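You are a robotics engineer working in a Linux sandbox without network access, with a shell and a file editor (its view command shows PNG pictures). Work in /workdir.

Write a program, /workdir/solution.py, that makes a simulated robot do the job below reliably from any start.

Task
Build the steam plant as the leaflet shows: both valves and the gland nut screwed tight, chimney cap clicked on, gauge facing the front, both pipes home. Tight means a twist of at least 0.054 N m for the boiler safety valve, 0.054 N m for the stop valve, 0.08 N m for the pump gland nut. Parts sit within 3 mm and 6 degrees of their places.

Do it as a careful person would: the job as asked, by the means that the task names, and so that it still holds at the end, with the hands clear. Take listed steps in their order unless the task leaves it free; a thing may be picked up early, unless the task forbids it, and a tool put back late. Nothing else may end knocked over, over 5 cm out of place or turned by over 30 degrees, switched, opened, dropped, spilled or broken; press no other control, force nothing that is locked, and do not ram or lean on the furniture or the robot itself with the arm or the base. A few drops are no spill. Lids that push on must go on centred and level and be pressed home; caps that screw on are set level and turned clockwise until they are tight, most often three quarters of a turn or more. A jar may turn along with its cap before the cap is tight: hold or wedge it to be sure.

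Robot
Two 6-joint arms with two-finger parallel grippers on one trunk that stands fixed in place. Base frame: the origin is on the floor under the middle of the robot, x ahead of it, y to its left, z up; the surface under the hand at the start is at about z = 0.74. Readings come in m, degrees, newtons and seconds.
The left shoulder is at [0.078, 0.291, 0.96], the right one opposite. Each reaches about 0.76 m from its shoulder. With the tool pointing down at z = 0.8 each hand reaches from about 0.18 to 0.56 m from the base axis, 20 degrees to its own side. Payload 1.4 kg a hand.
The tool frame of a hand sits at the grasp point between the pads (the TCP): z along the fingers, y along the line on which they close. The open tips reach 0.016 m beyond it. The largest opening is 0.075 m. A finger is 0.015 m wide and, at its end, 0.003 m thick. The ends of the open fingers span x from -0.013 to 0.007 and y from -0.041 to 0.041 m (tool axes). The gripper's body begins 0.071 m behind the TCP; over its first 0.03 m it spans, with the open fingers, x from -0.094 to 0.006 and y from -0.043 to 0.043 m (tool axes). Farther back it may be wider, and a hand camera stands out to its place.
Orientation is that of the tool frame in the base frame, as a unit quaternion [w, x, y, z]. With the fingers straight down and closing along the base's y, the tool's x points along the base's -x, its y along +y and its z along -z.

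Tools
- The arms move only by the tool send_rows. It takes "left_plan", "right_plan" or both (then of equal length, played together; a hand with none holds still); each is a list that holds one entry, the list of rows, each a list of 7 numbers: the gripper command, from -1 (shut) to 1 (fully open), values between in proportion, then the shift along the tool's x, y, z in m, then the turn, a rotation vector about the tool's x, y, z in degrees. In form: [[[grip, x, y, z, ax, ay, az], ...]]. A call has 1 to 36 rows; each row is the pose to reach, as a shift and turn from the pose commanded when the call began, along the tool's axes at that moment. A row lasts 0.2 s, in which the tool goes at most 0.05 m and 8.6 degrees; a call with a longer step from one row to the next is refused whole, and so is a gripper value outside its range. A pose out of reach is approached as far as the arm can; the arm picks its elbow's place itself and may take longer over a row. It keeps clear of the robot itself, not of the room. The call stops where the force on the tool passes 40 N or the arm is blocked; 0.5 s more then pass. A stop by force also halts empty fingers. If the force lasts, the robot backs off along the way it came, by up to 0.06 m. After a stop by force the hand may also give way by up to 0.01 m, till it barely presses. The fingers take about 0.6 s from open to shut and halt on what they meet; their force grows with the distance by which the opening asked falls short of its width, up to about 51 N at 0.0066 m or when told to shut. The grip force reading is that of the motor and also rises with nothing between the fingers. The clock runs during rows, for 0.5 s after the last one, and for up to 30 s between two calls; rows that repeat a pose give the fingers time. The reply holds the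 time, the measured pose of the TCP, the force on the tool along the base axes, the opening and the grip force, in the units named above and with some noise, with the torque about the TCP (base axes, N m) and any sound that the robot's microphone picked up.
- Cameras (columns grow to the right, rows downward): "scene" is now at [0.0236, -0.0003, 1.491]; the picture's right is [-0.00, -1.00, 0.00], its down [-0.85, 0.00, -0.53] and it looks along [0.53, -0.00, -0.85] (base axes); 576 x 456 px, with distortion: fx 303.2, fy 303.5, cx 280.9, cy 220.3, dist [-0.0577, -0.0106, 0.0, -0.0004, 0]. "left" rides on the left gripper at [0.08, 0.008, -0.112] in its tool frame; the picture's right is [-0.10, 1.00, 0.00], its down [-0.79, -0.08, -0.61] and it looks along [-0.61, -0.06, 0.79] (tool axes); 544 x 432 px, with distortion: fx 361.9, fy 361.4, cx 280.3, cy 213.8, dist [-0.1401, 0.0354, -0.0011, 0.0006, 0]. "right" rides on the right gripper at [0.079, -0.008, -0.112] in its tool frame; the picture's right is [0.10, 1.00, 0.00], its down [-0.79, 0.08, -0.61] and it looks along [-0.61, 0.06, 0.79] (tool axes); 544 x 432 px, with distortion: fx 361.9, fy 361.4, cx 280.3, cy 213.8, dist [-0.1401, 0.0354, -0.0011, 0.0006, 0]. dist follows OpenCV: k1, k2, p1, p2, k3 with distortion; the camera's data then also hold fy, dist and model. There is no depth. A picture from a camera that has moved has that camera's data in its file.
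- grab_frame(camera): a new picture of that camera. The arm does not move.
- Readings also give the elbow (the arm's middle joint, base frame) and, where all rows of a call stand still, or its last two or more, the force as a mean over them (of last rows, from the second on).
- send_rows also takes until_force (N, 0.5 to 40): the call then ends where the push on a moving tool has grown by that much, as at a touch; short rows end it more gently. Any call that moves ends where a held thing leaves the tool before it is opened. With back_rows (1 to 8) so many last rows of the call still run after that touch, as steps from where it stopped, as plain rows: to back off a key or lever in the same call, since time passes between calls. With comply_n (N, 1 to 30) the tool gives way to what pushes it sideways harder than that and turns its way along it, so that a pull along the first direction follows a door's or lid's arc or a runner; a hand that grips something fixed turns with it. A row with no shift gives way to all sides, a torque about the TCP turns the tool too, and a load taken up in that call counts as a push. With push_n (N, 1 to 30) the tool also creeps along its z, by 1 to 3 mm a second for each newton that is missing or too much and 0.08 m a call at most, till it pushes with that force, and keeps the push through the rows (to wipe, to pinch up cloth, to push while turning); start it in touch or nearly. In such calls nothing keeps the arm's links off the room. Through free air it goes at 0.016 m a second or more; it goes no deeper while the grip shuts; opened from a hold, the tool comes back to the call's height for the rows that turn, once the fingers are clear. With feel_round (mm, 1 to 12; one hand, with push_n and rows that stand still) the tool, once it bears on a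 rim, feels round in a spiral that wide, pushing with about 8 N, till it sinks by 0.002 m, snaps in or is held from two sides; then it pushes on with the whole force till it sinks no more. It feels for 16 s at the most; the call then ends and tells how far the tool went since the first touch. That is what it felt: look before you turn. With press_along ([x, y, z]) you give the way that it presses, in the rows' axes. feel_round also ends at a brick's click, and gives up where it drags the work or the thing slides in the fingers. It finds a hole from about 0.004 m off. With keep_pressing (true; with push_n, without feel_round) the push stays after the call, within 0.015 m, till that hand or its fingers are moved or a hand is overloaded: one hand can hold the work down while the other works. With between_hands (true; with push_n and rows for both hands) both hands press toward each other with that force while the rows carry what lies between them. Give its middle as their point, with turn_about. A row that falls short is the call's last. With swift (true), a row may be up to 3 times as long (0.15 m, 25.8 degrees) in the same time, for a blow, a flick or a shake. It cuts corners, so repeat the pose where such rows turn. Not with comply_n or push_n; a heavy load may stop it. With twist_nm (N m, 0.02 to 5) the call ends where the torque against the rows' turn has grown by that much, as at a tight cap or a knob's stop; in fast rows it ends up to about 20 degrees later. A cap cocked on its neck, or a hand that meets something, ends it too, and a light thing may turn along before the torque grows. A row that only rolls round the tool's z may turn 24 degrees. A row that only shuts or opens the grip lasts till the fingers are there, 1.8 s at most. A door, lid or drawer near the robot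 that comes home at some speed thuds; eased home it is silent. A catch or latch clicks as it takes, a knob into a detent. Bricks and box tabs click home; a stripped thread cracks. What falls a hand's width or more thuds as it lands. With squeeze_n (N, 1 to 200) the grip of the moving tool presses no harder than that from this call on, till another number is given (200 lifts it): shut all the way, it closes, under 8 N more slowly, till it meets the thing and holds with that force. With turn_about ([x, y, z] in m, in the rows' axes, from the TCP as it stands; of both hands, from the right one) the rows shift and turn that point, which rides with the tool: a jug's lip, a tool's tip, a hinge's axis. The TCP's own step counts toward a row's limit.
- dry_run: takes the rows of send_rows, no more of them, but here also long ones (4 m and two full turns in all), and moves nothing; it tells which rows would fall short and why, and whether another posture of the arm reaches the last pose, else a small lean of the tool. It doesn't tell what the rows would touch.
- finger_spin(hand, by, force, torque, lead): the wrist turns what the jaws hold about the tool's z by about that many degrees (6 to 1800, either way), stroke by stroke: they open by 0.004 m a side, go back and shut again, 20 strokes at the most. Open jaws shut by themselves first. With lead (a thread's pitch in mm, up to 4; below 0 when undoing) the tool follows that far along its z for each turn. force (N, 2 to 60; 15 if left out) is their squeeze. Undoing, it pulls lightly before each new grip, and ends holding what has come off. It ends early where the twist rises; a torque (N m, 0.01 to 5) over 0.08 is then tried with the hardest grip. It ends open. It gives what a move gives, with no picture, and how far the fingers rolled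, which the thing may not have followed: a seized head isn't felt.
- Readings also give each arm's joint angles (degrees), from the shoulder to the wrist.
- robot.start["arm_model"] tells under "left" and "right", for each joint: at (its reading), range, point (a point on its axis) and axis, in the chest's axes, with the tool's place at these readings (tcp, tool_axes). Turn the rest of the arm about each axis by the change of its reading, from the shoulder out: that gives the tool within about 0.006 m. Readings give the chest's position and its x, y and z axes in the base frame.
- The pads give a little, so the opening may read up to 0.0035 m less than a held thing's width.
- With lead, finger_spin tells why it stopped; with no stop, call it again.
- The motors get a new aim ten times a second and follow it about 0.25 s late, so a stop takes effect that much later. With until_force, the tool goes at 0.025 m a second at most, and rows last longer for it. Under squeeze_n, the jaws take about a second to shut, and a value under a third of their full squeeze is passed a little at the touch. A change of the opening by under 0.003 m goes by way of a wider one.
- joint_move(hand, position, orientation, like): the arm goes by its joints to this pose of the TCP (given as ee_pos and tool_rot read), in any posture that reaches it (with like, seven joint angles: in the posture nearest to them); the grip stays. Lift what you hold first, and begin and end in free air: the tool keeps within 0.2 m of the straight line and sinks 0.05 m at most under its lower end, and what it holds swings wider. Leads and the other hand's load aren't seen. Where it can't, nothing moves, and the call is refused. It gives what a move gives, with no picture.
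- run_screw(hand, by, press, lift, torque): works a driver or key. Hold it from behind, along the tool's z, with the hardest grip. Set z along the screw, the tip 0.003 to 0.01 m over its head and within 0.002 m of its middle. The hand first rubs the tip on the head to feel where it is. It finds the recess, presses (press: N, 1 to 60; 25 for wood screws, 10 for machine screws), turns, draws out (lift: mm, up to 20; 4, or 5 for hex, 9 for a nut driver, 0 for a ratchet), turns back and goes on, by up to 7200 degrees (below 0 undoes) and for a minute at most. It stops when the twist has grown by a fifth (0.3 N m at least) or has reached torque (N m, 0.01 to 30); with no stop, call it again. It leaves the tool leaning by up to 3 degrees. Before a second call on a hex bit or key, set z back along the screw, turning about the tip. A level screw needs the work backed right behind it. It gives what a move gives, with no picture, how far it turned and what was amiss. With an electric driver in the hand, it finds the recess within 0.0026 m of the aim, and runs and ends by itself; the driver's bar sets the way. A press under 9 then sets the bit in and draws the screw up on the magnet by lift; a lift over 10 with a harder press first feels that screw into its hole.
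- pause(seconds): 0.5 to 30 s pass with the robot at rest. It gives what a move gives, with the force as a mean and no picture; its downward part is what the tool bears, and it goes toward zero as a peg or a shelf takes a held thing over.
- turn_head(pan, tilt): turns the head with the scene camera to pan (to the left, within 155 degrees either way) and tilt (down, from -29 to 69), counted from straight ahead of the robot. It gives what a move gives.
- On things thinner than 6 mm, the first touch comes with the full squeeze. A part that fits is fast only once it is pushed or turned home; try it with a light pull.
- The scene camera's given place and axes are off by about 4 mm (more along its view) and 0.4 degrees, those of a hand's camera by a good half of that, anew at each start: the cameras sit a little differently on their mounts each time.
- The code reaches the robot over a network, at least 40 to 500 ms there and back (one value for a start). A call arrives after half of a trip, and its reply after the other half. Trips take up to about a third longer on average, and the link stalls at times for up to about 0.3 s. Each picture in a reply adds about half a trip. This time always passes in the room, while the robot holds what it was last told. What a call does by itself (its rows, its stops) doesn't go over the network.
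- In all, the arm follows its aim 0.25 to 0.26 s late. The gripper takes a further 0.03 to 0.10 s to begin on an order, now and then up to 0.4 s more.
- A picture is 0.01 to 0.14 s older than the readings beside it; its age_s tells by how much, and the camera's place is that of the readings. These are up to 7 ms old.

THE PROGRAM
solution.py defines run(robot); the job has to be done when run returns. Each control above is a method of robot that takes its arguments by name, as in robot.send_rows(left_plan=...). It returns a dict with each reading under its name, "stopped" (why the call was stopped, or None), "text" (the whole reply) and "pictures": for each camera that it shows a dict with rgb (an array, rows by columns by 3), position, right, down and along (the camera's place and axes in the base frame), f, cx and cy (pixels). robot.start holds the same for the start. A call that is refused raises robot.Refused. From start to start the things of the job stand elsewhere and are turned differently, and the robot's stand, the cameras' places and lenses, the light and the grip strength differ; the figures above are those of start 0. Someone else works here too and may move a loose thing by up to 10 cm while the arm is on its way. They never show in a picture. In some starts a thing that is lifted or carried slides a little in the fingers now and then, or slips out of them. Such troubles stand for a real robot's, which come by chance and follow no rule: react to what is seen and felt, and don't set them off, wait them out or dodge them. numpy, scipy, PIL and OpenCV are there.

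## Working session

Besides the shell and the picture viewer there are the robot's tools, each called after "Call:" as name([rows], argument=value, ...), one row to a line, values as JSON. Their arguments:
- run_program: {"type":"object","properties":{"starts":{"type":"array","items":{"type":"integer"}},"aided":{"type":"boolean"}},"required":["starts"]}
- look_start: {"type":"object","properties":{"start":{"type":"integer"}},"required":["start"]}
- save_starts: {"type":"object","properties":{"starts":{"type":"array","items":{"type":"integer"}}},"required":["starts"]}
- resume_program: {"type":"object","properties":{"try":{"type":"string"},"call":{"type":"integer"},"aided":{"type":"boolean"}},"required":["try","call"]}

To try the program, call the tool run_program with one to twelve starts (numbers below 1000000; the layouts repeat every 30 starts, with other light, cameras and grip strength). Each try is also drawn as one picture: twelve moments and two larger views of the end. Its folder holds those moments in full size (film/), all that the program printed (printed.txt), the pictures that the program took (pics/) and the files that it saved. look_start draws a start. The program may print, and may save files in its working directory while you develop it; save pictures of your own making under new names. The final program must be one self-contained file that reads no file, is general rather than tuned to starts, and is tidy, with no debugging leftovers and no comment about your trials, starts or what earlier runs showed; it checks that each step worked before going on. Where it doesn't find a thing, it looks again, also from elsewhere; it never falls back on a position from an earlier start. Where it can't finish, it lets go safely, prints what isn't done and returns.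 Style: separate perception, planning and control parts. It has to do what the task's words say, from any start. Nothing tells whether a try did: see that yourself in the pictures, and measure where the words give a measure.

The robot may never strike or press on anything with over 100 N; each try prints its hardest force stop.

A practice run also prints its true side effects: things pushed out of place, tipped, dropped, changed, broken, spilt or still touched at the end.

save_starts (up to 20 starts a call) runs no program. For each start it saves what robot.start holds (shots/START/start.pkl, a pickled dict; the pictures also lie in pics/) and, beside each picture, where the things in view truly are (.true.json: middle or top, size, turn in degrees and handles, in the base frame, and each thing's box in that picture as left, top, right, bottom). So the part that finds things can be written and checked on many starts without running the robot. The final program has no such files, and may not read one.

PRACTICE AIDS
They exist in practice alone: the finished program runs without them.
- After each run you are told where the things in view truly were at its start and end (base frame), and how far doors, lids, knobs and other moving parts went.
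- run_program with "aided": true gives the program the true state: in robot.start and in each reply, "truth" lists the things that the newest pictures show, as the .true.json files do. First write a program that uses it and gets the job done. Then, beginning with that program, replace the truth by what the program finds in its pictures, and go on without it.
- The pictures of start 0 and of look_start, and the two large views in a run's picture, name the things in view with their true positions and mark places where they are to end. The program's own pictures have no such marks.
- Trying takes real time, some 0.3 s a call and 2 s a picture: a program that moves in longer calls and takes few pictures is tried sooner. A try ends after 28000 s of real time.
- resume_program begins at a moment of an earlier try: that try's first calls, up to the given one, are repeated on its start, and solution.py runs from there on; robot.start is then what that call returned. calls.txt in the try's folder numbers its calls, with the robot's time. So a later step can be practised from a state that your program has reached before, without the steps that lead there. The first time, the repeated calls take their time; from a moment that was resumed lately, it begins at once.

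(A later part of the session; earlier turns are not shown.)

```bash
cd /workdir; cat src/36_sight.py src/20_fit.py dev/harness.py
```

```text
# =============================================================================
# Planning: where to look from
# =============================================================================

LINK = Shape(20 * MM, 20 * MM).rod(WHITE, 42, -40, 300).done()
SIGHT = unit([0, -0.14, 1])
GAZES = np.array([tool_rotation(*np.array(angles) * DEG) for angles in itertools.product(
    range(-60, 61, 15), range(-20, 71, 10), range(-90, 91, 30))])
DISTANCES = (0.19, 0.22, 0.26, 0.31, 0.38, 0.46)


def gripper_bodies(tool, opening):
    bodies = [Body("palm", PALM, np.eye(4), tool)]
    for side in (1, -1):
        place = shift(y=side * opening / 2)
        bodies += [Body("finger", FINGERS[side], place, tool),
                   Body("slider", SLIDERS[side], place, tool)]
    return bodies


def arm_bodies(model, angles, opening):
    """The gripper, its camera and the long links."""
    tool, places, _ = model.chain(angles)
    links = [Body("link", LINK, pose(basis(b - a), a)) for a, b in zip(places[1:3], places[2:4])]
    return gripper_bodies(Frame(tool), opening) + links + [Body("camera", CAMERA, tool @ model.mount)]


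def viewpoints(model, target):
    """Motor angles and camera poses from which a hand's camera looks at a point."""
    rots = rotation(UP * heading(target - model.base[:3, 3])) @ GAZES
    tools = np.tile(np.eye(4), (len(DISTANCES), len(rots), 1, 1))
    tools[..., :3, :3] = rots
    tools[..., :3, 3] = [target - rots @ carry(model.mount, SIGHT * distance) for distance in DISTANCES]
    tools = tools.reshape(-1, 4, 4)
    return model.solve(tools), tools


def plan_view(space, hand, marks, hiding, other_model, other_path, eyes=(), slope=30 * DEG):
    """Motor angles for a hand to see the marks from, across the other eyes' sight, or None."""
    model, target = hand.model, marks.mean(0)
    angles, tools = viewpoints(model, target)
    sights = (tools @ model.mount)[:, :3, 3] - target
    cost = (0.5 * posture_cost(model, angles, tools) + 12 * np.linalg.norm(sights, axis=1)
            + ((np.arcsin(unit(sights)[:, 2]) - slope) / (25 * DEG)) ** 2
            + 0.3 * abs(angles - hand.angles).max(1))
    for eye in eyes:
        cost += 0.6 / (np.sin(angle_between(sights, eye - target)) ** 2 + 0.02)
    order = np.argsort(cost)[:np.isfinite(cost).sum()]
    for other_angles in other_path:
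        order = order[arm_gap(model, angles[order], other_model, other_angles) > ARM_GAP + 10 * MM]
    order = order[space.forearm_gap(model, angles[order]) > 15 * MM][:900]
    order = order[space.room(tools[order], gripper_cloud(model, WIDEST)) > 11 * MM]
    best, least = None, np.inf
    for i in order[:60]:
        if cost[i] < least:
            camera = Camera(hand.optics, tools[i] @ model.mount)
            seen = camera.sees(marks, hiding + gripper_bodies(Frame(tools[i]), WIDEST)).mean()
            if seen > 0.2 and cost[i] + 6 * (1 - seen) < least:
                best, least = angles[i], cost[i] + 6 * (1 - seen)
    return best

# =============================================================================
# Perception: fitting poses to picture edges
# =============================================================================

def information(position, angle):
    """Inverse covariance of a pose from standard deviations, single or by axis."""
    spread = np.r_[np.broadcast_to(position, 3), np.broadcast_to(angle, 3)]
    return np.diag(spread ** -2.0)


class Frame:
    """A pose relative to a parent frame. With a prior it is free to move in a fit."""

    def __init__(self, local, parent=None):
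        self.local, self.parent = np.array(local), parent
        self.prior = self.info = None

    @property
    def world(self):
        return self.local if self.parent is None else self.parent.world @ self.local

    def chain(self):
        return [self] + (self.parent.chain() if self.parent else [])

    def loosen(self, info, prior=None):
        self.prior, self.info = (self.local.copy() if prior is None else prior), info
        return self

    def loosen_about(self, point, info):
        """Frees the frame with a prior on its motion at a point, all in the parent's axes."""
        rot = self.local[:3, :3]
        motion = np.kron(np.eye(2), rot)
        motion[:3, 3:] = cross(np.eye(3), point - self.local[:3, 3]).T @ rot
        return self.loosen(motion.T @ info @ motion)


class Body(Frame):
    def __init__(self, name, shape, local, parent=None):
        super().__init__(local, parent)
        self.name, self.shape = name, shape

    @property
    def middle(self):
        return carry(self.world, self.shape.middle)


class Camera(Frame):
    """A lens with its pose (x right, y down, z along the view) and the robot's parts before it."""

    def __init__(self, picture, local, parent=None):
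        super().__init__(local, parent)
        self.size = np.array(picture["rgb"].shape[1::-1])
        self.focal = np.array([picture["f"], picture.get("fy", picture["f"])])
        self.centre = np.array([picture["cx"], picture["cy"]])
        self.lens = np.array(picture.get("dist", np.zeros(5)), float)
        self.screens = []

    def pixels(self, points):
        """Picture positions of points given in the camera's frame."""
        flat = points[..., :2] / np.maximum(points[..., 2:], 1e-3)
        x, y = flat[..., 0], flat[..., 1]
        k1, k2, p1, p2, _ = self.lens
        r2 = np.minimum(x * x + y * y, 2.0)
        gain = 1 + r2 * (k1 + k2 * r2)
        bent = np.stack([x * gain + 2 * p1 * x * y + p2 * (r2 + 2 * x * x),
                         y * gain + 2 * p2 * x * y + p1 * (r2 + 2 * y * y)], -1)
        return bent * self.focal + self.centre

    def project(self, points):
        return self.pixels(carry(inverse(self.world), points))

    def rays(self, pixels):
        matrix = np.array([[self.focal[0], 0, self.centre[0]], [0, self.focal[1], self.centre[1]],
                           [0, 0, 1]])
        flat = cv2.undistortPoints(np.float64(pixels).reshape(-1, 1, 2), matrix, self.lens)[:, 0]
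        return unit(np.c_[flat, np.ones(len(flat))]) @ self.world[:3, :3].T

    def on_level(self, pixels, height):
        eye, rays = self.world[:3, 3], self.rays(pixels)
        return eye + rays * ((height - eye[2]) / np.minimum(rays[:, 2], -1e-3))[:, None]

    def contains(self, pixels, margin=3):
        return ((pixels > margin) & (pixels < self.size - 1 - margin)).all(-1)

    def may_show(self, body):
        middle = carry(inverse(self.world), body.middle)
        near = body.shape.radius / np.linalg.norm(middle)
        return near > 0.5 or middle[2] > 0 and self.contains(self.pixels(middle), -near * self.focal[0])

    def sees(self, points, bodies):
        """Which world points are in the picture and hidden by none of the bodies."""
        local = carry(inverse(self.world), points)
        seen = (local[:, 2] > 0.03) & self.contains(self.pixels(local))
        for body in list(bodies) + self.screens:
            if not seen.any():
                break
            to_body = inverse(body.world)
            index = np.flatnonzero(seen)
            seen[index] = ~body.shape.hides(carry(to_body, points[index]),
                                            carry(to_body, self.world[:3, 3]))
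        return seen


class View(Camera):
    """A camera with the picture that it took."""

    def __init__(self, picture, local, parent=None):
        super().__init__(picture, local, parent)
        self.image = cv2.GaussianBlur(np.uint8(picture["rgb"]), (0, 0), 0.6)
        self.grain = abs(np.diff(np.float32(self.image[::3]), axis=1)).clip(max=4).mean() + 0.3
        self.learn = lambda before, correction, after: None
        self.forget()

    def forget(self):
        """Drops the maps derived from the picture, which take much memory."""
        self._edge_maps = {}

    def sample(self, pixels):
        grid = np.float32(pixels).reshape(-1, pixels.shape[-2], 2)
        values = cv2.remap(self.image, grid, None, cv2.INTER_LINEAR, borderMode=cv2.BORDER_REPLICATE)
        return np.float32(values).reshape(pixels.shape[:-1] + (3,))

    def edge_maps(self, blur):
        """For each of a few directions, how near a picture edge across that direction lies."""
        if blur not in self._edge_maps:
            colour = self.image @ COLOUR_AXES
            dx, dy = (cv2.Sobel(colour, cv2.CV_32F, *d) / 8 for d in ((1, 0), (0, 1)))
            xx, yy, xy = dot(dx, dx), dot(dy, dy), dot(dx, dy)
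            angle, size = 0.5 * np.arctan2(2 * xy, xx - yy), np.sqrt(xx + yy)
            ratio = size / (2.0 * self.grain + 0.035 * colour[..., 0])
            crest = (size / (cv2.dilate(size, np.ones((3, 3))) + 1e-6)) ** 4
            strength = crest * ratio ** 3 / (1 + ratio ** 3)
            maps = []
            for direction in np.arange(DIRECTIONS) * np.pi / DIRECTIONS:
                layer = np.float32(strength * np.cos(angle - direction) ** 10)
                near = np.minimum(cv2.GaussianBlur(layer, (0, 0), blur) * 1.6 * blur, 1)
                maps.append(near - 0.6 * cv2.blur(near, (int(8 * blur) + 1,) * 2))
            self._edge_maps[blur] = np.pad(np.float32(maps), [(0, 0)] + [(MAP_MARGIN,) * 2] * 2)
        return self._edge_maps[blur]


COLOUR_AXES = np.float32([[0.33, 0.34, 0.33], [0.9, -0.9, 0], [0.4, 0.4, -0.8]]).T
PROFILE_STEP = 0.5
DIRECTIONS = 8
MAP_MARGIN = 80


class Outline:
    """The visible edges of one body in one view, and their matches in the picture."""

    def __init__(self, view, body, others=(), spacing=2.0):
        self.view, self.body = view, body
        world = body.world
        eye = carry(inverse(world), view.world[:3, 3])
        points, tangent, normal, weight, rim = body.shape.outline(eye)
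        index = np.flatnonzero(weight > 0)
        cell = np.c_[view.project(carry(world, points[index])) // spacing,
                     np.linalg.norm(points[index] - eye, axis=1) // (4 * MM)].astype(np.int64)
        order = np.argsort(-weight[index], kind="stable")
        keys = (cell @ [1 << 40, 1 << 20, 1])[order]
        index = index[order[np.unique(keys, return_index=True)[1]]]
        probes = points[index] + 0.25 * MM * normal[index] + MM * unit(eye - points[index])
        self.index = index[view.sees(carry(world, probes), {body, *others})]
        self.points, self.tangent = points[self.index], tangent[self.index]
        self.normal, self.weight, self.rim = normal[self.index], weight[self.index], rim[self.index]

    def __len__(self):
        return len(self.points)

    def place(self):
        """Projects the edges: their pixels and the directions across them, outward."""
        to_camera = inverse(self.view.world) @ self.body.world
        self.camera_points = carry(to_camera, self.points)
        self.pixels = self.view.pixels(self.camera_points)
        along, out = (self.view.pixels(self.camera_points + 1e-4 * v @ to_camera[:3, :3].T)
                      - self.pixels for v in (self.tangent, self.normal))
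        self.along = unit(along)
        self.across = self.along[:, ::-1] * [1, -1]
        self.across *= np.where(dot(self.across, out) < 0, -1, 1)[:, None]

    def search(self, reach):
        """Finds the edges in the picture within reach of each model edge, with their strength."""
        self.place()
        steps = np.arange(-reach - 2, reach + 2.01, PROFILE_STEP)
        line = self.pixels[:, None] + self.across[:, None] * steps[:, None]
        colour = sum(self.view.sample(line + side * self.along[:, None]) for side in (-1, 0, 1)) / 3
        colour = colour @ COLOUR_AXES
        change = np.linalg.norm(colour[:, 3:] - colour[:, :-3], axis=2) / 1.5
        light = (colour[:, 3:, 0] + colour[:, :-3, 0]) / 2
        left, mid, right = change[:, :-2], change[:, 1:-1], change[:, 2:]
        peak = (mid > left) & (mid >= right)
        centre = (steps[3:] + steps[:-3])[1:-1] / 2
        self.offsets = centre + PROFILE_STEP * 0.5 * (left - right) / np.minimum(
            left - 2 * mid + right, -1e-6) * peak
        ratio = mid / (2.0 * self.view.grain + 0.035 * light[:, 1:-1])
        self.strength = peak * ratio ** 3 / (1 + ratio ** 3) * (1 + 0.25 * np.log1p(ratio))
        self.anchor, self.direction = self.pixels, self.across

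    def match(self, spread):
        """Soft assignment: the miss of each edge in pixels, and how much it counts."""
        self.place()
        miss = self.offsets - dot(self.pixels - self.anchor, self.direction)[:, None]
        chance = self.strength * np.exp(-0.5 * (miss / spread) ** 2)
        total = chance.sum(1) + 1e-9
        mean = (chance * miss).sum(1) / total
        scatter = np.maximum((chance * miss ** 2).sum(1) / total - mean ** 2, 0)
        return mean, self.weight * total / (total + 0.2) / (1 + 2 * scatter / spread ** 2)

    def gradient(self):
        """How each edge's pixel offset changes as its point moves in the world."""
        point = self.camera_points
        flat = point[:, :2] / point[:, 2:]
        r2 = dot(flat, flat)[:, None]
        k1, k2 = self.view.lens[:2]
        across = self.direction * self.view.focal
        across = (across * (1 + r2 * (k1 + k2 * r2))
                  + 2 * (k1 + 2 * k2 * r2) * flat * dot(flat, across)[:, None])
        return (np.c_[across, -dot(across, flat)] / point[:, 2:]) @ self.view.world[:3, :3].T

    def slide(self, reach, blur):
        """Summed edge evidence for every shift of the whole outline by up to reach pixels."""
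        self.place()
        maps, side = self.view.edge_maps(blur), 2 * reach + 1
        bins = np.round(np.arctan2(self.across[:, 1], self.across[:, 0]) / np.pi * DIRECTIONS)
        corners = np.round(self.pixels.clip(0, self.view.size - 1)).astype(int) + MAP_MARGIN - reach
        score = np.zeros((side, side), np.float32)
        for (u, v), layer, weight in zip(corners, bins.astype(int) % DIRECTIONS, self.weight):
            score += maps[layer, v:v + side, u:u + side] * np.float32(weight)
        return score

    def support(self, spread=0.9):
        """The share of the edges that the picture bears out."""
        if len(self) < 5:
            return 0.0
        self.search(2)
        found = np.minimum(self.strength, 1) * np.exp(-0.5 * (self.offsets / spread) ** 2)
        return float(np.average(found.max(1), weights=self.weight ** 2))


EDGE_NOISE = 1.2


def normal_equations(outlines, free, spread):
    count = 6 * len(free)
    matrix, vector = np.zeros((count, count)), np.zeros(count)
    for outline in outlines:
        miss, weight = outline.match(spread)
        gradient, world = outline.gradient(), carry(outline.body.world, outline.points)
        jacobian = np.zeros((len(miss), count))
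        moved, watching = outline.body.chain(), outline.view.chain()
        for i, frame in enumerate(free):
            sign = (frame in moved) - (frame in watching)
            if sign:
                place = frame.world
                local = gradient @ place[:3, :3]
                jacobian[:, 6 * i:6 * i + 6] = sign * np.c_[
                    local, cross(carry(inverse(place), world), local)]
        weighted = jacobian.T * (weight / (EDGE_NOISE ** 2 + spread ** 2))
        matrix += weighted @ jacobian
        vector += weighted @ miss
    for i, frame in enumerate(free):
        block = slice(6 * i, 6 * i + 6)
        matrix[block, block] += frame.info
        vector[block] -= frame.info @ twist_between(frame.prior, frame.local)
    return matrix, vector


def fit(pairs, free, others=(), spreads=(4, 2, 1, 0.7), rounds=4):
    """Moves the free frames till the bodies' edges meet the pictures' edges.

    Returns the outlines by (view, body) and each free frame's covariance."""
    matrix, outlines = np.eye(6 * len(free)), {}
    for stage, spread in enumerate(spreads):
        if stage in (0, len(spreads) - 2):
            outlines = {pair: Outline(*pair, others) for pair in pairs}
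        seen = [outline for outline in outlines.values() if len(outline) > 4]
        for outline in seen:
            outline.search(np.ceil(2.5 * spread + 1))
        for _ in range(rounds):
            matrix, vector = normal_equations(seen, free, spread)
            step = np.linalg.solve(matrix, vector).reshape(-1, 6)
            for frame, twist in zip(free, step):
                frame.local = frame.local @ twist_to_pose(1.3 * twist)
    covariance = np.linalg.inv(matrix)
    return outlines, [covariance[6 * i:6 * i + 6, 6 * i:6 * i + 6] for i in range(len(free))]


def best_shift(score):
    row, column = np.unravel_index(score.argmax(), score.shape)
    return np.array([column, row]) - len(score) // 2
"""dev harness: logging, checkpoints, annotated crops"""
import re,os,sys,time,pickle,glob,traceback
os.environ['OPENBLAS_NUM_THREADS']='1'
from viz import *
import S
TN={v.replace('_',' ').replace('nut','gland nut'):k for k,v in NAMES.items()}
class Dev:
    def __init__(s,robot,n=0):
        s._r=robot; s.start=robot.start; s.Refused=robot.Refused; s.n=n; s.truth={}; s.f=open('log.txt','w'); s.T=None; s.ims=[]; s.t0=time.time(); s.sim=0; s.wait=0; s.pics=0
        os.makedirs('m',exist_ok=True); s._up(robot.start); G['dev']=s
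    def _up(s,r):
        for t in r.get('truth',[]): s.truth[t['name']]=t
    def log(s,*a): print(re.sub(' +',' ',' '.join(map(str,(f'[{s.n}]',*a,G.pop('looks',''))))).replace('[ ','[').replace(' ]',']'),file=s.f,flush=True)
    def __getattr__(s,name):
        if name.startswith('_'): raise AttributeError(name)
        def f(**k):
            t=time.time(); r=getattr(s._r,name)(**k); s.wait+=time.time()-t; s._up(r); s.n+=1; s.sim=r.get('t',s.sim); s.pics+=name=='grab_frame'
            if name!='grab_frame':
                extra=[l for l in r['text'].split('\n') if not l.startswith(('stops so far','t:','left_','right_','chest','head pan','left joints','right joints'))]
                if extra: s.log('TEXT',extra)
            return r
        return f
    def stats(s): return f'calls {s.n} pics {s.pics} sim {s.sim:.0f}s real {time.time()-s.t0:.0f}s waiting {s.wait:.0f}s cpu {time.process_time():.0f}s'
    def checkpoint(s,B,**k):
        r=B.rig.robot; B.rig.robot=None; pickle.dump((B,k),open(f'm/ck{s.n}.pkl','wb')); B.rig.robot=r
    def flush(s,tag):
        if s.ims: cv2.imwrite(f'm/{tag}.jpg',sheet(s.ims,min(6,len(s.ims)))); s.ims=[]
G={}
def resume(robot,folder,n):
    B,k=pickle.load(open(f'/workdir/runs/{folder}/m/ck{n}.pkl','rb')); B.rig.robot=Dev(robot,n); G.update(k); G['scene']=B.scene; return B
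def log(*a): G['dev'].log(*a)
def crop_view(v,body,extra=(),label='',size=260):
    sc=G['scene']; outs=[Outline(v,b,sc.bodies(),spacing=3) for b in (body,*extra)]
    G['dev'].ims.append(draw(v,outs,body.middle,body.shape.radius*1.2+.012,size,label=f"{G['dev'].n} {label}"))
def wrap_method(cls,name,after=None,before=None):
    old=getattr(cls,name)
    def f(self,*a,**k):
        if before: before(self,*a,**k)
        try: r=old(self,*a,**k)
        except Trouble as e:
            log('TROUBLE in',name,e); raise
        if after: after(self,r,*a,**k)
        return r
    setattr(cls,name,f)
_read=Hand.read
def read(h,reply):
    h.force=np.array(reply.get(h.side+'_mean force',reply[h.side+'_contact_force'])); h.torque=np.array(reply[h.side+'_torque']); _read(h,reply)
Hand.read=read
def state(h):
    T=G.get('T'); o=f'{h.side[0]} gap {h.opening*1e3:.1f} F{h.force.round(0)} '
    if T is not None and T.hand is h:
        if h.load:
            g=T.target; w=h.load.world
            o+=f' off{((w-g)[:3,3]*1e3).round(1)} rot{(rotation_vector(w[:3,:3]@g[:3,:3].T)/DEG).round(1)}'
        else: o+=f' tcp-part{((h.pose-T.respin(T.body.world,h.pose@inverse(T.leg.pick))@T.leg.pick)[:3,3]*1e3).round(1)}'
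    return o
wrap_method(Hand,'send',lambda h,r,aims,*a,**k: log(len(aims),state(h)))
def _t(T,r,*a,**k):
    G['T']=T; G['scene']=T.scene; z=(T.station.place@T.leg.put)[:3,2]; y=(T.body.world@T.leg.pick)[:3,2]
    log('=== LEG',T.kind.name,T.hand.side,'final' if T.station.final else T.station.place[:3,3],f'shy {T.station.shy*1e3:.0f}' if T.station.shy else '',f'pick {np.arccos(-y[2])/DEG:.0f}@{heading(y)/DEG:.0f} put {np.arccos(-z[2])/DEG:.0f}@{heading(z)/DEG:.0f} width {T.leg.width*1e3:.0f}')
wrap_method(Transfer,'__init__',_t)
_look=Watcher.look
def look(self,hand):
    G['scene']=self.scene; p=hand.pose.copy(); v=_look(self,hand); G.setdefault('views',[]).append(v); del G['views'][:-4]
    G['looks']=G.get('looks','')+(f" {hand.side[0]}{((hand.pose-p)[:3,3]*1e3).round(1)}" if abs(hand.pose-p).max()>0 else ' UNREGISTERED'); return v
Watcher.look=look
_sight=Watcher.sight
def sight(self,hand,body,*a,**k):
    p=body.middle
    try: return _sight(self,hand,body,*a,**k)
    finally: log('sight',body.name,f'q {body.quality:.2f} moved',((body.middle-p)*1e3).round(1)); crop_view(G['views'][-1],body,label=f'sight {body.quality:.2f}')
Watcher.sight=sight
_measure=Watcher.measure
def measure(self,hand,observer,base=None,*a,**k):
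    b=hand.load; p=b.local.copy(); pb=base.world.copy() if base else None; vs=_measure(self,hand,observer,base,*a,**k); d=b.local@inverse(p)
    log('measure',b.name,f'q {b.quality:.2f} in hand',(d[:3,3]*1e3).round(1),(rotation_vector(d[:3,:3])/DEG).round(1),'base',(twist_between(pb,base.world)*np.repeat([1e3,1/DEG],3)).round(1) if base else '',[round(Outline(v,base,self.scene.bodies()).support(),2) for v in vs] if base else '',state(hand),truth(b.name))
    for v in vs: crop_view(v,b,[base] if base else [],f'{b.quality:.2f}')
    return vs
Watcher.measure=measure
def truth(name):
    t=G['dev'].truth.get(TN[name]); return t and f"TRUE {t['centre']} yaw {t['yaw']} tilt {t.get('tilt')} z {t['foot_top_z']}"
START=int(os.getcwd().split('start')[-1]) if '_start' in os.getcwd() else None
_seated=Watcher.shows_seated
def shows_seated(self,kind,views):
    r=_seated(self,kind,views); b=self.scene.parts[kind.name]; base=self.scene.base_of(kind)
    log('CONFIRM',kind.name,r,f'q {b.quality:.2f} base q',[round(Outline(v,base,self.scene.bodies()).support(),2) for v in views],(twist_between(self.scene.seat_like(kind,b.world),b.world)*np.repeat([1e3,1/DEG],3)).round(1),truth(kind.name))
    for v in views: crop_view(v,b,[],f'confirm {b.quality:.2f}')
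    return r
Watcher.shows_seated=shows_seated
_run=Transfer.run
def t_run(T):
    if G.get('B'): G['dev'].checkpoint(G['B'],T=T)
    try: _run(T)
    except Trouble as e: log('TROUBLE',e,truth(T.kind.name)); raise
    finally: G['dev'].flush(f"{G['dev'].n}_{T.kind.name.replace(' ','_')}"); log('END',G['dev'].stats())
Transfer.run=t_run
def _stroke(T,r,length,gap,force):
    h=T.hand; log(f'stroke {length/DEG:.0f} gap {gap*1e3:.2f} torque',h.torque,'lag',((h.aim-h.lead-h.angles)/DEG).round(2))
wrap_method(Transfer,'stroke',_stroke)
_send=Hand.send
def send(h,aims,*a,**k):
    q,aim=h.angles,h.aim
    try: return _send(h,aims,*a,**k)
    finally: G.setdefault('raw',[]).append((G['dev'].n,h.side,sys._getframe(1).f_code.co_name,bool(h.load),q,aim,h.lead.copy(),h.aim,h.angles,h.force,h.torque))
Hand.send=send
wrap_method(Watcher,'find_again',lambda W,r,k: log('FOUND',k.name,W.scene.parts[k.name].middle*1e3,f'q {W.scene.parts[k.name].quality:.2f}',truth(k.name)))
def guarded(f):
    def run(robot):
        try: f(robot)
        except Exception: log(traceback.format_exc()); print(traceback.format_exc()[-600:])
        G['dev'].flush('last'); print(G['dev'].stats())
    return run

S.print=lambda *a: log('NOTE',*a)
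def full(robot,names=None):
    D=Dev(robot); failed=[]
    try:
        B=Builder(Rig(D)); G['scene']=B.scene; G['B']=B
        B.watcher.find_parts(list(KINDS),B.watcher.survey())
        pickle.dump((B.scene,[h.model for h in B.rig.hands]),open(f'/tmp/scene{START%30}.pkl','wb'))
        log('NOTE found',{n:round(b.quality,2) for n,b in B.scene.parts.items() if b.quality<.75},'missing',[n for n in KINDS if n not in B.scene.parts])
        kinds=[KINDS[n] for n in names or KINDS]
        for k in kinds: B.stage(k)
        for k in kinds:
            if k.base in failed or k.name=='lid' and 'strainer' in failed or k.name=='ram' and 'gland nut' in failed: failed.append(k.name); continue
            try: B.fit(k)
            except Trouble: failed.append(k.name); B.lay_down()
        B.finish()
    except Exception: log(traceback.format_exc()); print(traceback.format_exc()[-400:])
    D.flush('last'); D.checkpoint(B); pickle.dump(G.get('raw'),open('raw.pkl','wb')); log('NOTE failed',failed,D.stats()); print('failed',failed,D.stats())
```

```bash
cd /workdir; cat src/34_route.py; cat dev/lg.sh dev/pb.sh
```

```text
# =============================================================================
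# Planning: grasps, and routes from grasp to grasp
# =============================================================================

WIDEST = 75 * MM
JAW_PLAY = 6 * MM
SHALLOWEST = 13
BACK_OFF = 30 * MM
HOVER = 14 * MM
SPINS, PITCHES = np.arange(0, 360, 15), np.arange(-180, 180, 10)
ROOM_COST = (np.inf, 3.0, 1.2, 0.4, 0.1, 0.0)
TRANSFER_COST, BARRED_COST = 3.0, 5.0
FIRST_STROKE = 45 * DEG


def open_for(width, play=JAW_PLAY):
    return np.minimum(width + 2 * play, WIDEST)


def levelled(place):
    """A round part's pose, spun about its axis till its y is level."""
    return place @ turn(UP, heading(place[2, :2]))


class Grasps:
    """The tool's poses on a part. Those of one family hold it alike, as it is round."""

    def __init__(self, kind):
        poses, rows, families = [], [], {}
        skin = thinned(kind.shape.skin, 3 * MM)
        for grip in kind.grips:
            frame = pose(basis(grip.axis), np.array(grip.at) * MM)
            depths = np.linspace(grip.depth, SHALLOWEST, 3 if grip.depth < 9 else 2)
            for spin, pitch, depth in itertools.product(grip.spins or SPINS, PITCHES, depths):
                tool = frame @ pose(tool_rotation(spin * DEG, pitch * DEG)) @ shift(-grip.front * MM, 0, -depth * MM)
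                if self.fits(carry(inverse(tool), skin), grip.width * MM):
                    key = (id(grip), pitch, depth, spin * (kind.symmetry != ROUND))
                    poses.append(tool)
                    rows.append((grip.width * MM, grip.cost + 0.2 * (depth - grip.depth),
                                 families.setdefault(key, len(families))))
        self.poses, (self.width, self.cost, self.family) = np.array(poses), np.array(rows).T

    def add_held(self, kind, tool, width):
        """Adds the grasp in which a hand now holds the part, as a family of its own."""
        spins = SPINS * DEG if kind.symmetry == ROUND else [0]
        self.poses = np.vstack([self.poses, [turn(UP, spin) @ tool for spin in spins]])
        self.width, self.cost, self.family = (
            np.r_[column, np.full(len(spins), value)] for column, value in (
                (self.width, width), (self.cost, 3.0), (self.family, self.family.max() + 1)))

    @staticmethod
    def fits(points, width):
        """Whether the jaws close on the part and nothing else of it is in the gripper's way."""
        x, y, z = points[:, 0] / MM, abs(points[:, 1]) / MM, points[:, 2] / MM
        back = np.interp(z, (-55, -13, 16), (-63, -31, -9))
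        outer = open_for(width) / 2 / MM + np.interp(z, (-55, -13, 16), (26, 9, 5))
        finger = (z < 17.5) & (x > back) & (x < 9) & (y > width / 2 / MM + 1.2) & (y < outer)
        return not (finger | (z < -58) & (x < 12)).any()


@dataclass
class Station:
    """A pose where a part may be picked or put; it is entered from lift above."""
    place: np.ndarray
    lift: float = 15 * MM
    entry: float = 0.0
    cost: float = 0.0
    final: bool = False
    stroke: float = 0.0
    shy: float = 0.0
    play: float = JAW_PLAY
    prices: np.ndarray = None
    checked: bool = False


@dataclass
class Leg:
    """One transfer: a hand, the tool's poses on the part at either end, and where the part goes."""
    hand: object
    pick: np.ndarray
    put: np.ndarray
    width: float
    origin: Station
    station: Station


def posture_cost(model, angles, tools):
    leeway = model.leeway(angles) / DEG
    cost = (2 * (1 - leeway / 16).clip(0) ** 2 + (angles[..., 4] / (55 * DEG)) ** 2
            + 0.5 * (angles[..., 5] / (100 * DEG)) ** 2)
    return np.where((leeway > 3) & (stand_gap(model, tools) > STAND_GAP), cost, np.inf)


def room_cost(space, tools, cloud):
    margin, height = space.measure(tools, cloud)
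    return np.where(height > 0.8 * MM, np.take(ROOM_COST, np.searchsorted(MARGINS, margin)), np.inf)


class Router:
    """Finds the cheapest chain of transfers that takes a part to its seat."""

    def __init__(self, scene, hands, kind, barred=()):
        self.scene, self.hands, self.kind, self.barred = scene, hands, kind, barred
        self.grasps = Grasps(kind)

    def seats(self, scene):
        kind, seat = self.kind, scene.seat_of(self.kind)
        return [Station(seat @ shift(z=shy) @ twin, kind.rim - shy + HOVER, kind.entry * MM, shy / MM,
                        True, FIRST_STROKE * (kind.thread > 0), shy, kind.play * MM)
                for twin in kind.twins for shy in np.unique(np.linspace(0, kind.shy * MM, 3))]

    def stopovers(self, body, space):
        """Where the part could be put down to be gripped anew: free spots of the board, or its holder."""
        kind, scene = self.kind, self.scene
        rests = resting_poses(kind)
        stations, attitudes = [], turned_poses(kind, rests[0], 30 * DEG) * kind.stands
        if (body.world[2, 2] < 0.7 or body.parent and not kind.stands) and len(rests) > 1:
            lying = [rest for rest in rests if abs(rest[2, 2]) < 0.7] or rests[1:]
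            nearest = max(lying, key=lambda rest: rest[2, :3] @ body.world[2, :3])
            attitudes += turned_poses(kind, nearest, 30 * DEG)
        if kind.name in HOLDERS_ON_BOARD and not kind.stands:
            depth = (CUP if kind.name == "ram" else HOLDER).high[2] - 3 * MM
            headings = np.arange(0, 360, 180 if kind.symmetry == 2 else 15 if kind.symmetry else 360)
            stations += [Station(scene.in_holder(kind.name) @ turn(UP, angle * DEG), depth + HOVER,
                                 depth, cost=1.5) for angle in headings]
        for spot, cost in self.free_spots(space):
            stations += [Station(shift(*spot) @ attitude, cost=cost + (attitude[2, 2] < 0.9))
                         for attitude in attitudes]
        return stations

    def free_spots(self, space):
        reach = np.ptp(self.kind.shape.hull, axis=0)[:2 if self.kind.stands else 3].max() / 2
        grid = np.array(list(itertools.product(np.arange(-34, 35), np.arange(-14, 15), [0.9]))) * 0.01
        spots = carry(self.scene.board.world, grid)
        spots = spots[(self.scene.inset(spots, self.scene.board) > reach + 8 * MM)
                      & (self.scene.inset(spots, self.scene.bedplate) < -reach - 8 * MM)]
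        things = np.vstack([carry(body.world, body.shape.skin[::4]) for body in space.things])
        free = cKDTree(things[:, :2]).query(spots[:, :2])[0] - reach
        chosen = []
        while free.max() > 12 * MM and len(chosen) < 14:
            best = np.argmax(free.clip(max=0.045) - 0.1 * spots[:, 0] * (free > 12 * MM) + (free > 12 * MM))
            chosen.append((spots[best], 30 * max(0.04 - free[best], 0)))
            free[np.linalg.norm(spots - spots[best], axis=1) < 0.07] = 0
        return chosen

    def price(self, station):
        """The cost of each grasp at a station for each hand, as far as the arm's reach decides."""
        tools = station.place @ self.grasps.poses
        lean = np.arccos(-tools[:, 2, 2].clip(-1, 1))
        station.prices = np.full((len(self.hands), len(tools)), np.inf)
        for hand, prices in zip(self.hands, station.prices):
            index = np.flatnonzero((lean < 92 * DEG) & (tools[:, 2, 3] + 0.2 * tools[:, 2, 0] > 0.6))
            prices[index] = self.grasps.cost[index] / 2 + station.cost / 2 + (
                (lean[index] / (50 * DEG)) ** 2 * (1 if station.entry else 0.3))
            for moved in self.sweep(station, tools):
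                index = index[np.isfinite(prices[index])]
                angles = hand.model.solve(moved[index], exact=False)
                prices[index] += posture_cost(hand.model, angles, moved[index]) / 3
        for hand, tool in self.barred:
            alike = ((tools[:, :3, :3] * tool[:3, :3]).sum((1, 2)) > 2.8) & (
                np.linalg.norm(tools[:, :3, 3] - tool[:3, 3], axis=1) < 25 * MM)
            station.prices[self.hands.index(hand), alike] += BARRED_COST

    @staticmethod
    def sweep(station, tools):
        poses = [tools, tools @ shift(z=-BACK_OFF), shift(z=station.lift) @ tools]
        if station.stroke:
            poses.append(turn(UP, -station.stroke, station.place[:3, 3]) @ tools)
        return poses

    def check(self, station, space):
        """Adds to a station's prices what the things around it cost."""
        tools = station.place @ self.grasps.poses
        for (hand, prices), width in itertools.product(zip(self.hands, station.prices),
                                                       np.unique(self.grasps.width)):
            cloud = gripper_cloud(hand.model, open_for(width, station.play))
            worst = np.zeros(len(tools))
            for moved in self.sweep(station, tools)[::-1]:
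                index = np.flatnonzero(np.isfinite(prices + worst) & (self.grasps.width == width))
                gap = space.forearm_gap(hand.model, hand.model.solve(moved[index], exact=False))
                cost = room_cost(space, moved[index], cloud) + np.where(gap > 0, gap < 10 * MM, np.inf)
                worst[index] = np.maximum(worst[index], cost)
            prices += worst
        station.checked = True

    def cheapest(self, stations, direct=True):
        """The cheapest chain from the first station to a seat, as (hand, family, station) steps."""
        order = np.argsort(self.grasps.family, kind="stable")
        starts = np.flatnonzero(np.diff(self.grasps.family[order], prepend=-1))
        prices = np.array([np.minimum.reduceat(station.prices[:, order], starts, axis=1).ravel()
                           for station in stations])
        value = np.array([0 if station.final else np.inf for station in stations])
        for _ in range(4):
            onward = prices[1:] + value[1:, None] + TRANSFER_COST
            value = np.minimum(value, (prices + onward.min(0)).min(1))
        options = onward if direct else np.where(value[1:, None] > 0, onward, np.inf)
        cost, chain, here = (prices[0] + options.min(0)).min(), [], 0
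        while np.isfinite(cost) and not stations[here].final and len(chain) < 4:
            choice = np.argmin(prices[here] + options.min(0))
            here, options = 1 + options[:, choice].argmin(), onward
            chain.append((*divmod(choice, len(starts)), stations[here]))
        return cost, chain

    def origin(self, body, space):
        """The station that a route starts from; a held part has only the grasp that it is in."""
        holder = next((hand for hand in self.hands if hand.load is body), None)
        if holder:
            self.grasps.add_held(self.kind, inverse(body.local), holder.load_width)
            held = np.outer([hand is holder for hand in self.hands], self.grasps.family == self.grasps.family[-1])
            return Station(body.world, prices=np.where(held, 0, np.inf))
        if self.kind.symmetry == ROUND:
            body.local = levelled(body.local)
        station = Station(body.world, self.scene.lift_for(body),
                          play=self.kind.play * MM if self.scene.near_seat(body) else JAW_PLAY)
        self.price(station)
        self.check(station, space)
        return station

    def leg(self, origin, hand, family, station):
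        pick, put = (np.argmin(end.prices[hand] + np.where(self.grasps.family == family, 0, np.inf))
                     for end in (origin, station))
        return Leg(self.hands[hand], self.grasps.poses[pick], self.grasps.poses[put],
                   self.grasps.width[pick], origin, station)

    def first_leg(self, body, future=None):
        """The first transfer of the cheapest route, or None if there is no route.

        With a future scene, the route leads to a stopover now and to the seat only then."""
        space = Space(self.scene, [body])
        stations = [self.origin(body, space)] + self.seats(future or self.scene)
        if future:
            space = Space(self.scene, [body], future.seated)
        for station in stations[1:]:
            self.price(station)
            self.check(station, Space(future, [future.parts[body.name]]) if future else space)
        cost, chain = self.cheapest(stations, not future)
        if cost > 2.4 * TRANSFER_COST and not self.scene.is_captive(body):
            for station in self.stopovers(body, space):
                self.price(station)
                stations.append(station)
            cost, chain = self.cheapest(stations, not future)
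            while any(not station.checked for _, _, station in chain):
                for _, _, station in chain:
                    if not station.checked:
                        self.check(station, space)
                cost, chain = self.cheapest(stations, not future)
        return self.leg(stations[0], *chain[0]) if chain else None

    def way_down(self, body):
        """The transfer that lays a held part on the board just as it is held, or None."""
        space, rot = Space(self.scene, [body]), body.world[:3, :3]
        origin, centred = self.origin(body, space), pose(rot, -rot @ body.shape.middle)
        stations = [Station(self.scene.set_down(body.shape, shift(*spot) @ turn(UP, yaw) @ centred), cost=cost)
                    for spot, cost in self.free_spots(space) for yaw in np.arange(0, 360, 45) * DEG]
        for station in stations:
            self.price(station)
            station.prices += origin.prices
        while stations and np.isfinite((best := min(stations, key=lambda s: s.prices.min())).prices.min()):
            if best.checked:
                return self.leg(origin, best.prices.min(1).argmin(), self.grasps.family[-1], best)
            self.check(best, space)
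        return None
#!/bin/bash
# lg.sh RUN [from to]: condensed log; with from/to also the moves
f=/workdir/runs/$1/log.txt
if [ -z "$2" ]; then grep "LEG\|TROUBLE\|CONFIRM\|FOUND\|TEXT\|Error\|NOTE" $f | sed -e 's/ [lr]\[[^]]*\]//g' | cut -c1-200
else awk -F'[][]' -v a=$2 -v b=$3 '$2>=a && $2<=b' $f | sed -e 's/ [lr]\[[^]]*\]//g' -e 's/base \[0. 0. 0. 0. 0. 0.\]//' | cut -c1-${4:-260}; fi
#!/bin/bash
# pb.sh RUN...: problems only
for r in "$@"; do for d in /workdir/runs/$r; do echo "## $(basename $d): $(grep "NOTE\|TEXT\|Error" $d/log.txt | grep -v "heard: snap'\]\|found {} missing \[\]" | sed -e 's/ [lr]\[[^]]*\]//g' -e 's/NOTE //; s/trouble: //; s/the //g; s/ calls.*//; s/ *$//' | cut -c1-110 | awk '{k=$0; sub(/^\[[0-9]*\] /,"",k); if(k==p){n++}else{if(n>1)printf " x%d",n; printf "; %s",$0; n=1}; p=k}END{if(n>1)printf " x%d",n}' | cut -c1-${W:-900})"; done; done
```

```bash
cd /workdir; bash dev/lg.sh 026_start6 | sed -n 1,60p | cut -c1-170 | grep -v "CONFIRM.*True" ; ls runs/026_start6/m | grep -v pkl | tr '\n' ' '
```

```text
[38] NOTE found {} missing [] 
[38] === LEG pump left [0.37 -0.3 0.75] pick 51@-55 put 60@-60 width 13 
[61] === LEG burner left final pick 10@-21 put 10@-15 width 34 
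[90] === LEG firebox left final pick 10@-19 put 10@15 width 56 
[120] === LEG boiler left final pick 10@-7 put 10@-15 width 56 
[150] === LEG safety valve left final pick 19@-21 put 20@-30 width 16 
[262] === LEG stop valve left final pick 20@-2 put 20@-16 width 16 
[374] === LEG gauge left final pick 22@-0 put 20@-1 width 31 
[403] === LEG chimney left final pick 20@-13 put 20@-16 width 18 
[430] === LEG cap left final pick 30@-48 put 30@-16 width 28 
[449] TEXT ['heard: snap'] 
[457] === LEG tank right final pick 20@92 put 20@-0 width 64 
[486] === LEG pump right final pick 30@1 put 30@-0 width 53 
[513] === LEG strainer right final shy 4 pick 20@3 put 20@15 width 18 
[540] CONFIRM strainer False q 0.40 base q [0.23, 0.27] [-2.4 0.2 1.3 -2.2 -2.4 -0.] TRUE [0.514, -0.075, 0.79] yaw -96.0 tilt 11 z [0.767, 0.814]
[544] CONFIRM strainer False q 0.39 base q [0.23, 0.27, 0.37, 0.16] [-3.4 0.5 0.5 1.1 -7.7 -0.] TRUE [0.514, -0.075, 0.79] yaw -96.0 tilt 11 z [0.767, 0.814]
[544] TROUBLE the strainer is not on its seat TRUE [0.514, -0.075, 0.79] yaw -96.0 tilt 11 z [0.767, 0.814] 
[544] NOTE trouble: the strainer is not on its seat 
[560] CONFIRM strainer False q 0.31 base q [0.16, 0.27] [-1.3 -1.9 5.5 -2.2 -4.2 0.] TRUE [0.514, -0.075, 0.79] yaw -96.0 tilt 11 z [0.767, 0.814]
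[594] TROUBLE in find_again the strainer is nowhere to be seen 
[594] NOTE trouble: the strainer is nowhere to be seen 
[628] TROUBLE in find_again the strainer is nowhere to be seen 
[628] NOTE trouble: the strainer is nowhere to be seen 
[662] TROUBLE in find_again the strainer is nowhere to be seen 
[662] NOTE trouble: the strainer is nowhere to be seen 
[662] === LEG gland nut right final pick 30@26 put 30@45 width 23 
[809] === LEG ram right final pick 30@-8 put 30@29 width 22 
[837] TROUBLE the right arm does not reach TRUE [0.521, 0.01, 0.83] yaw 113.0 tilt 2 z [0.787, 0.874] 
[838] NOTE trouble: the right arm does not reach 
[838] === LEG ram right [0.6 -0.17 0.75] pick 27@27 put 26@13 width 22 
[854] === LEG ram right final pick 40@18 put 40@59 width 22 
[882] === LEG wide pipe left final pick 18@-35 put 18@-35 width 6 
[909] === LEG narrow pipe right final pick 18@34 put 18@34 width 6 
[959] TROUBLE the narrow pipe does not go in TRUE [0.519, -0.029, 0.842] yaw -90.0 tilt 0 z [0.817, 0.866] 
[960] NOTE trouble: the narrow pipe does not go in 
[960] === LEG narrow pipe right final pick 17@38 put 18@39 width 6 
[1003] TROUBLE the narrow pipe does not go in TRUE [0.52, -0.027, 0.842] yaw -89.0 tilt 1 z [0.817, 0.866] 
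[1004] NOTE trouble: the narrow pipe does not go in 
[1004] === LEG narrow pipe right [0.38 -0.09 0.75] pick 17@39 put 17@40 width 6 
[1019] === LEG narrow pipe left final pick 31@-1 put 30@-0 width 6 
[1073] TROUBLE the narrow pipe does not go in TRUE [0.52, -0.028, 0.842] yaw -90.0 tilt 0 z [0.817, 0.866] 
[1074] NOTE trouble: the narrow pipe does not go in 
[1074] === LEG narrow pipe left final pick 31@-1 put 31@-2 width 6 
[1118] CONFIRM narrow pipe False q 0.75 base q [0.85, 0.93] [0.2 2.1 -0.2 5.1 -5.3 -2.2] TRUE [0.52, -0.031, 0.833] yaw -93.0 tilt 7 z [0.806, 0.86]
[1122] CONFIRM narrow pipe False q 0.77 base q [0.85, 0.93, 0.85, 0.83] [0.3 2. -0.2 4.8 -5.5 -2.] TRUE [0.52, -0.031, 0.833] yaw -93.0 tilt 7 z [0.806, 0.86]
[1122] TROUBLE the narrow pipe is not on its seat TRUE [0.52, -0.031, 0.833] yaw -93.0 tilt 7 z [0.806, 0.86] 
[1122] NOTE trouble: the narrow pipe is not on its seat 
1003_narrow_pipe.jpg 1019_narrow_pipe.jpg 1073_narrow_pipe.jpg 1122_narrow_pipe.jpg 1154_narrow_pipe.jpg 1185_narrow_pipe.jpg 120_firebox.jpg 1216_narrow_pipe.jpg 1247_narrow_pipe.jpg 1280_narrow_pipe.jpg 1312_narrow_pipe.jpg 1346_narrow_pipe.jpg 1377_narrow_pipe.jpg 1408_narrow_pipe.jpg 150_boiler.jpg 262_safety_valve.jpg 374_stop_valve.jpg 403_gauge.jpg 430_chimney.jpg 457_cap.jpg 486_tank.jpg 513_pump.jpg 544_strainer.jpg 61_pump.jpg 809_gland_nut.jpg 837_ram.jpg 854_ram.jpg 882_ram.jpg 909_wide_pipe.jpg 90_burner.jpg 959_narrow_pipe.jpg 
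```

```bash
cd /workdir; bash dev/lg.sh 026_start6 513 544 230
```

```text
[513] CONFIRM pump True q 0.74 base q [0.94, 0.87] [0. -0.1 0.2 -0.3 0.1 -0.3] TRUE [0.52, 0.009, 0.793] yaw 90.0 tilt 0 z [0.757, 0.83]
[513] END calls 513 pics 110 sim 794s real 1004s waiting 850s cpu 63s 
[513] === LEG strainer right final shy 4 pick 20@3 put 20@15 width 18 
[514] 9 r gap 30.3 F[-1. 0. -1.] tcp-part[-27.6 -0.7 84.9] 
[515] sight strainer q 0.84 moved [-0.2 0. 0.2]
[516] 4 r gap 30.3 F[-3. -1. 0.] tcp-part[-11. -1.4 28.5] 
[517] sight strainer q 0.83 moved [-0.1 -0.1 0.2]
[518] 2 r gap 30.3 F[-1. 1. 0.] tcp-part[-8.3 -1. 18.3] 
[519] 2 r gap 30.3 F[-2. -0. 1.] tcp-part[-3.5 0.7 6.1] 
[520] 2 r gap 30.3 F[1. 1. -0.] tcp-part[-0.4 -0.5 -0.4] 
[521] 1 r gap 16.3 F[-2. -0. 0.] tcp-part[0.7 0. -0.5] 
[522] 3 r gap 16.3 F[-1. -1. -0.] off[-23.7 -229.8 2.7] rot[0.1 -0.1 -12.3] 
[523] 16 l gap 74.8 F[-1. 1. 0.] 
[524] 11 r gap 16.3 F[-7. -4. -2.] off[0.3 -2.9 67.8] rot[-0.1 0.2 0.1] 
[526] measure strainer q 0.79 in hand [0.2 -0.8 -0.4] [-1.5 0.1 1.6] base [0.1 -0.1 -0.1 -0. 0.1 0.2] [0.88, 0.74] r gap 16.3 F[-7. -4. -2.] off[-0.8 -1.5 68.] rot[1.7 0.7 -0.9] TRUE [0.519, -0.08, 0.851] yaw -94.0 tilt 2 z [0.829
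[527] 2 r gap 16.3 F[-1. -1. 0.] off[-2.2 3.3 56.7] rot[0.1 0.2 0.] 
[528] 4 r gap 16.3 F[-0. 1. 1.] off[-0.1 2.7 19.1] rot[0.3 0. -0.] 
[529] 2 r gap 16.3 F[2. 0. 1.] off[-0.6 0.6 14.6] rot[-0.2 -0.1 -0.2] 
[530] 3 r gap 16.3 F[0. 0. -0.] off[-0.7 -0.4 9.4] rot[-0.1 -0. -0.2] 
[531] 20 r gap 16.3 F[-1. -1. -1.] off[-0.9 0.8 3.2] rot[-0.2 0.3 0.5] 
[532] 10 r gap 16.3 F[-1. -0. -0.] off[-1.2 0.4 0.1] rot[-0.2 0.1 -0.1] 
[534] 2 r gap 16.3 F[0. -0. -2.] off[0.7 0. 4.5] rot[0.1 -0.3 -0.1]
[535] 2 r gap 16.3 F[2. 1. 0.] off[-0.2 0. 4.4] rot[0.1 -0.1 -0.1] 
[536] 1 r gap 23.1 F[-1. -0. -1.] tcp-part[-0.1 0.3 -0.8] 
[537] 3 r gap 24.5 F[-5. -3. -2.] tcp-part[-0.3 0.7 30.6] 
[538] 3 r gap 24.5 F[-1. -0. -2.] tcp-part[-22.8 -2.1 86.6] 
[540] CONFIRM strainer False q 0.40 base q [0.23, 0.27] [-2.4 0.2 1.3 -2.2 -2.4 -0.] TRUE [0.514, -0.075, 0.79] yaw -96.0 tilt 11 z [0.767, 0.814]
[541] 7 l gap 74.8 F[-2. 1. -1.] 
[543] 11 r gap 74.8 F[-6. -4. -1.] tcp-part[-7.7 -18.7 34.9]
[544] CONFIRM strainer False q 0.39 base q [0.23, 0.27, 0.37, 0.16] [-3.4 0.5 0.5 1.1 -7.7 -0.] TRUE [0.514, -0.075, 0.79] yaw -96.0 tilt 11 z [0.767, 0.814]
[544] TROUBLE the strainer is not on its seat TRUE [0.514, -0.075, 0.79] yaw -96.0 tilt 11 z [0.767, 0.814] 
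[544] END calls 544 pics 119 sim 839s real 1051s waiting 892s cpu 68s 
[544] NOTE trouble: the strainer is not on its seat 
```

View /workdir/runs/026_start6/m/544_strainer.jpg

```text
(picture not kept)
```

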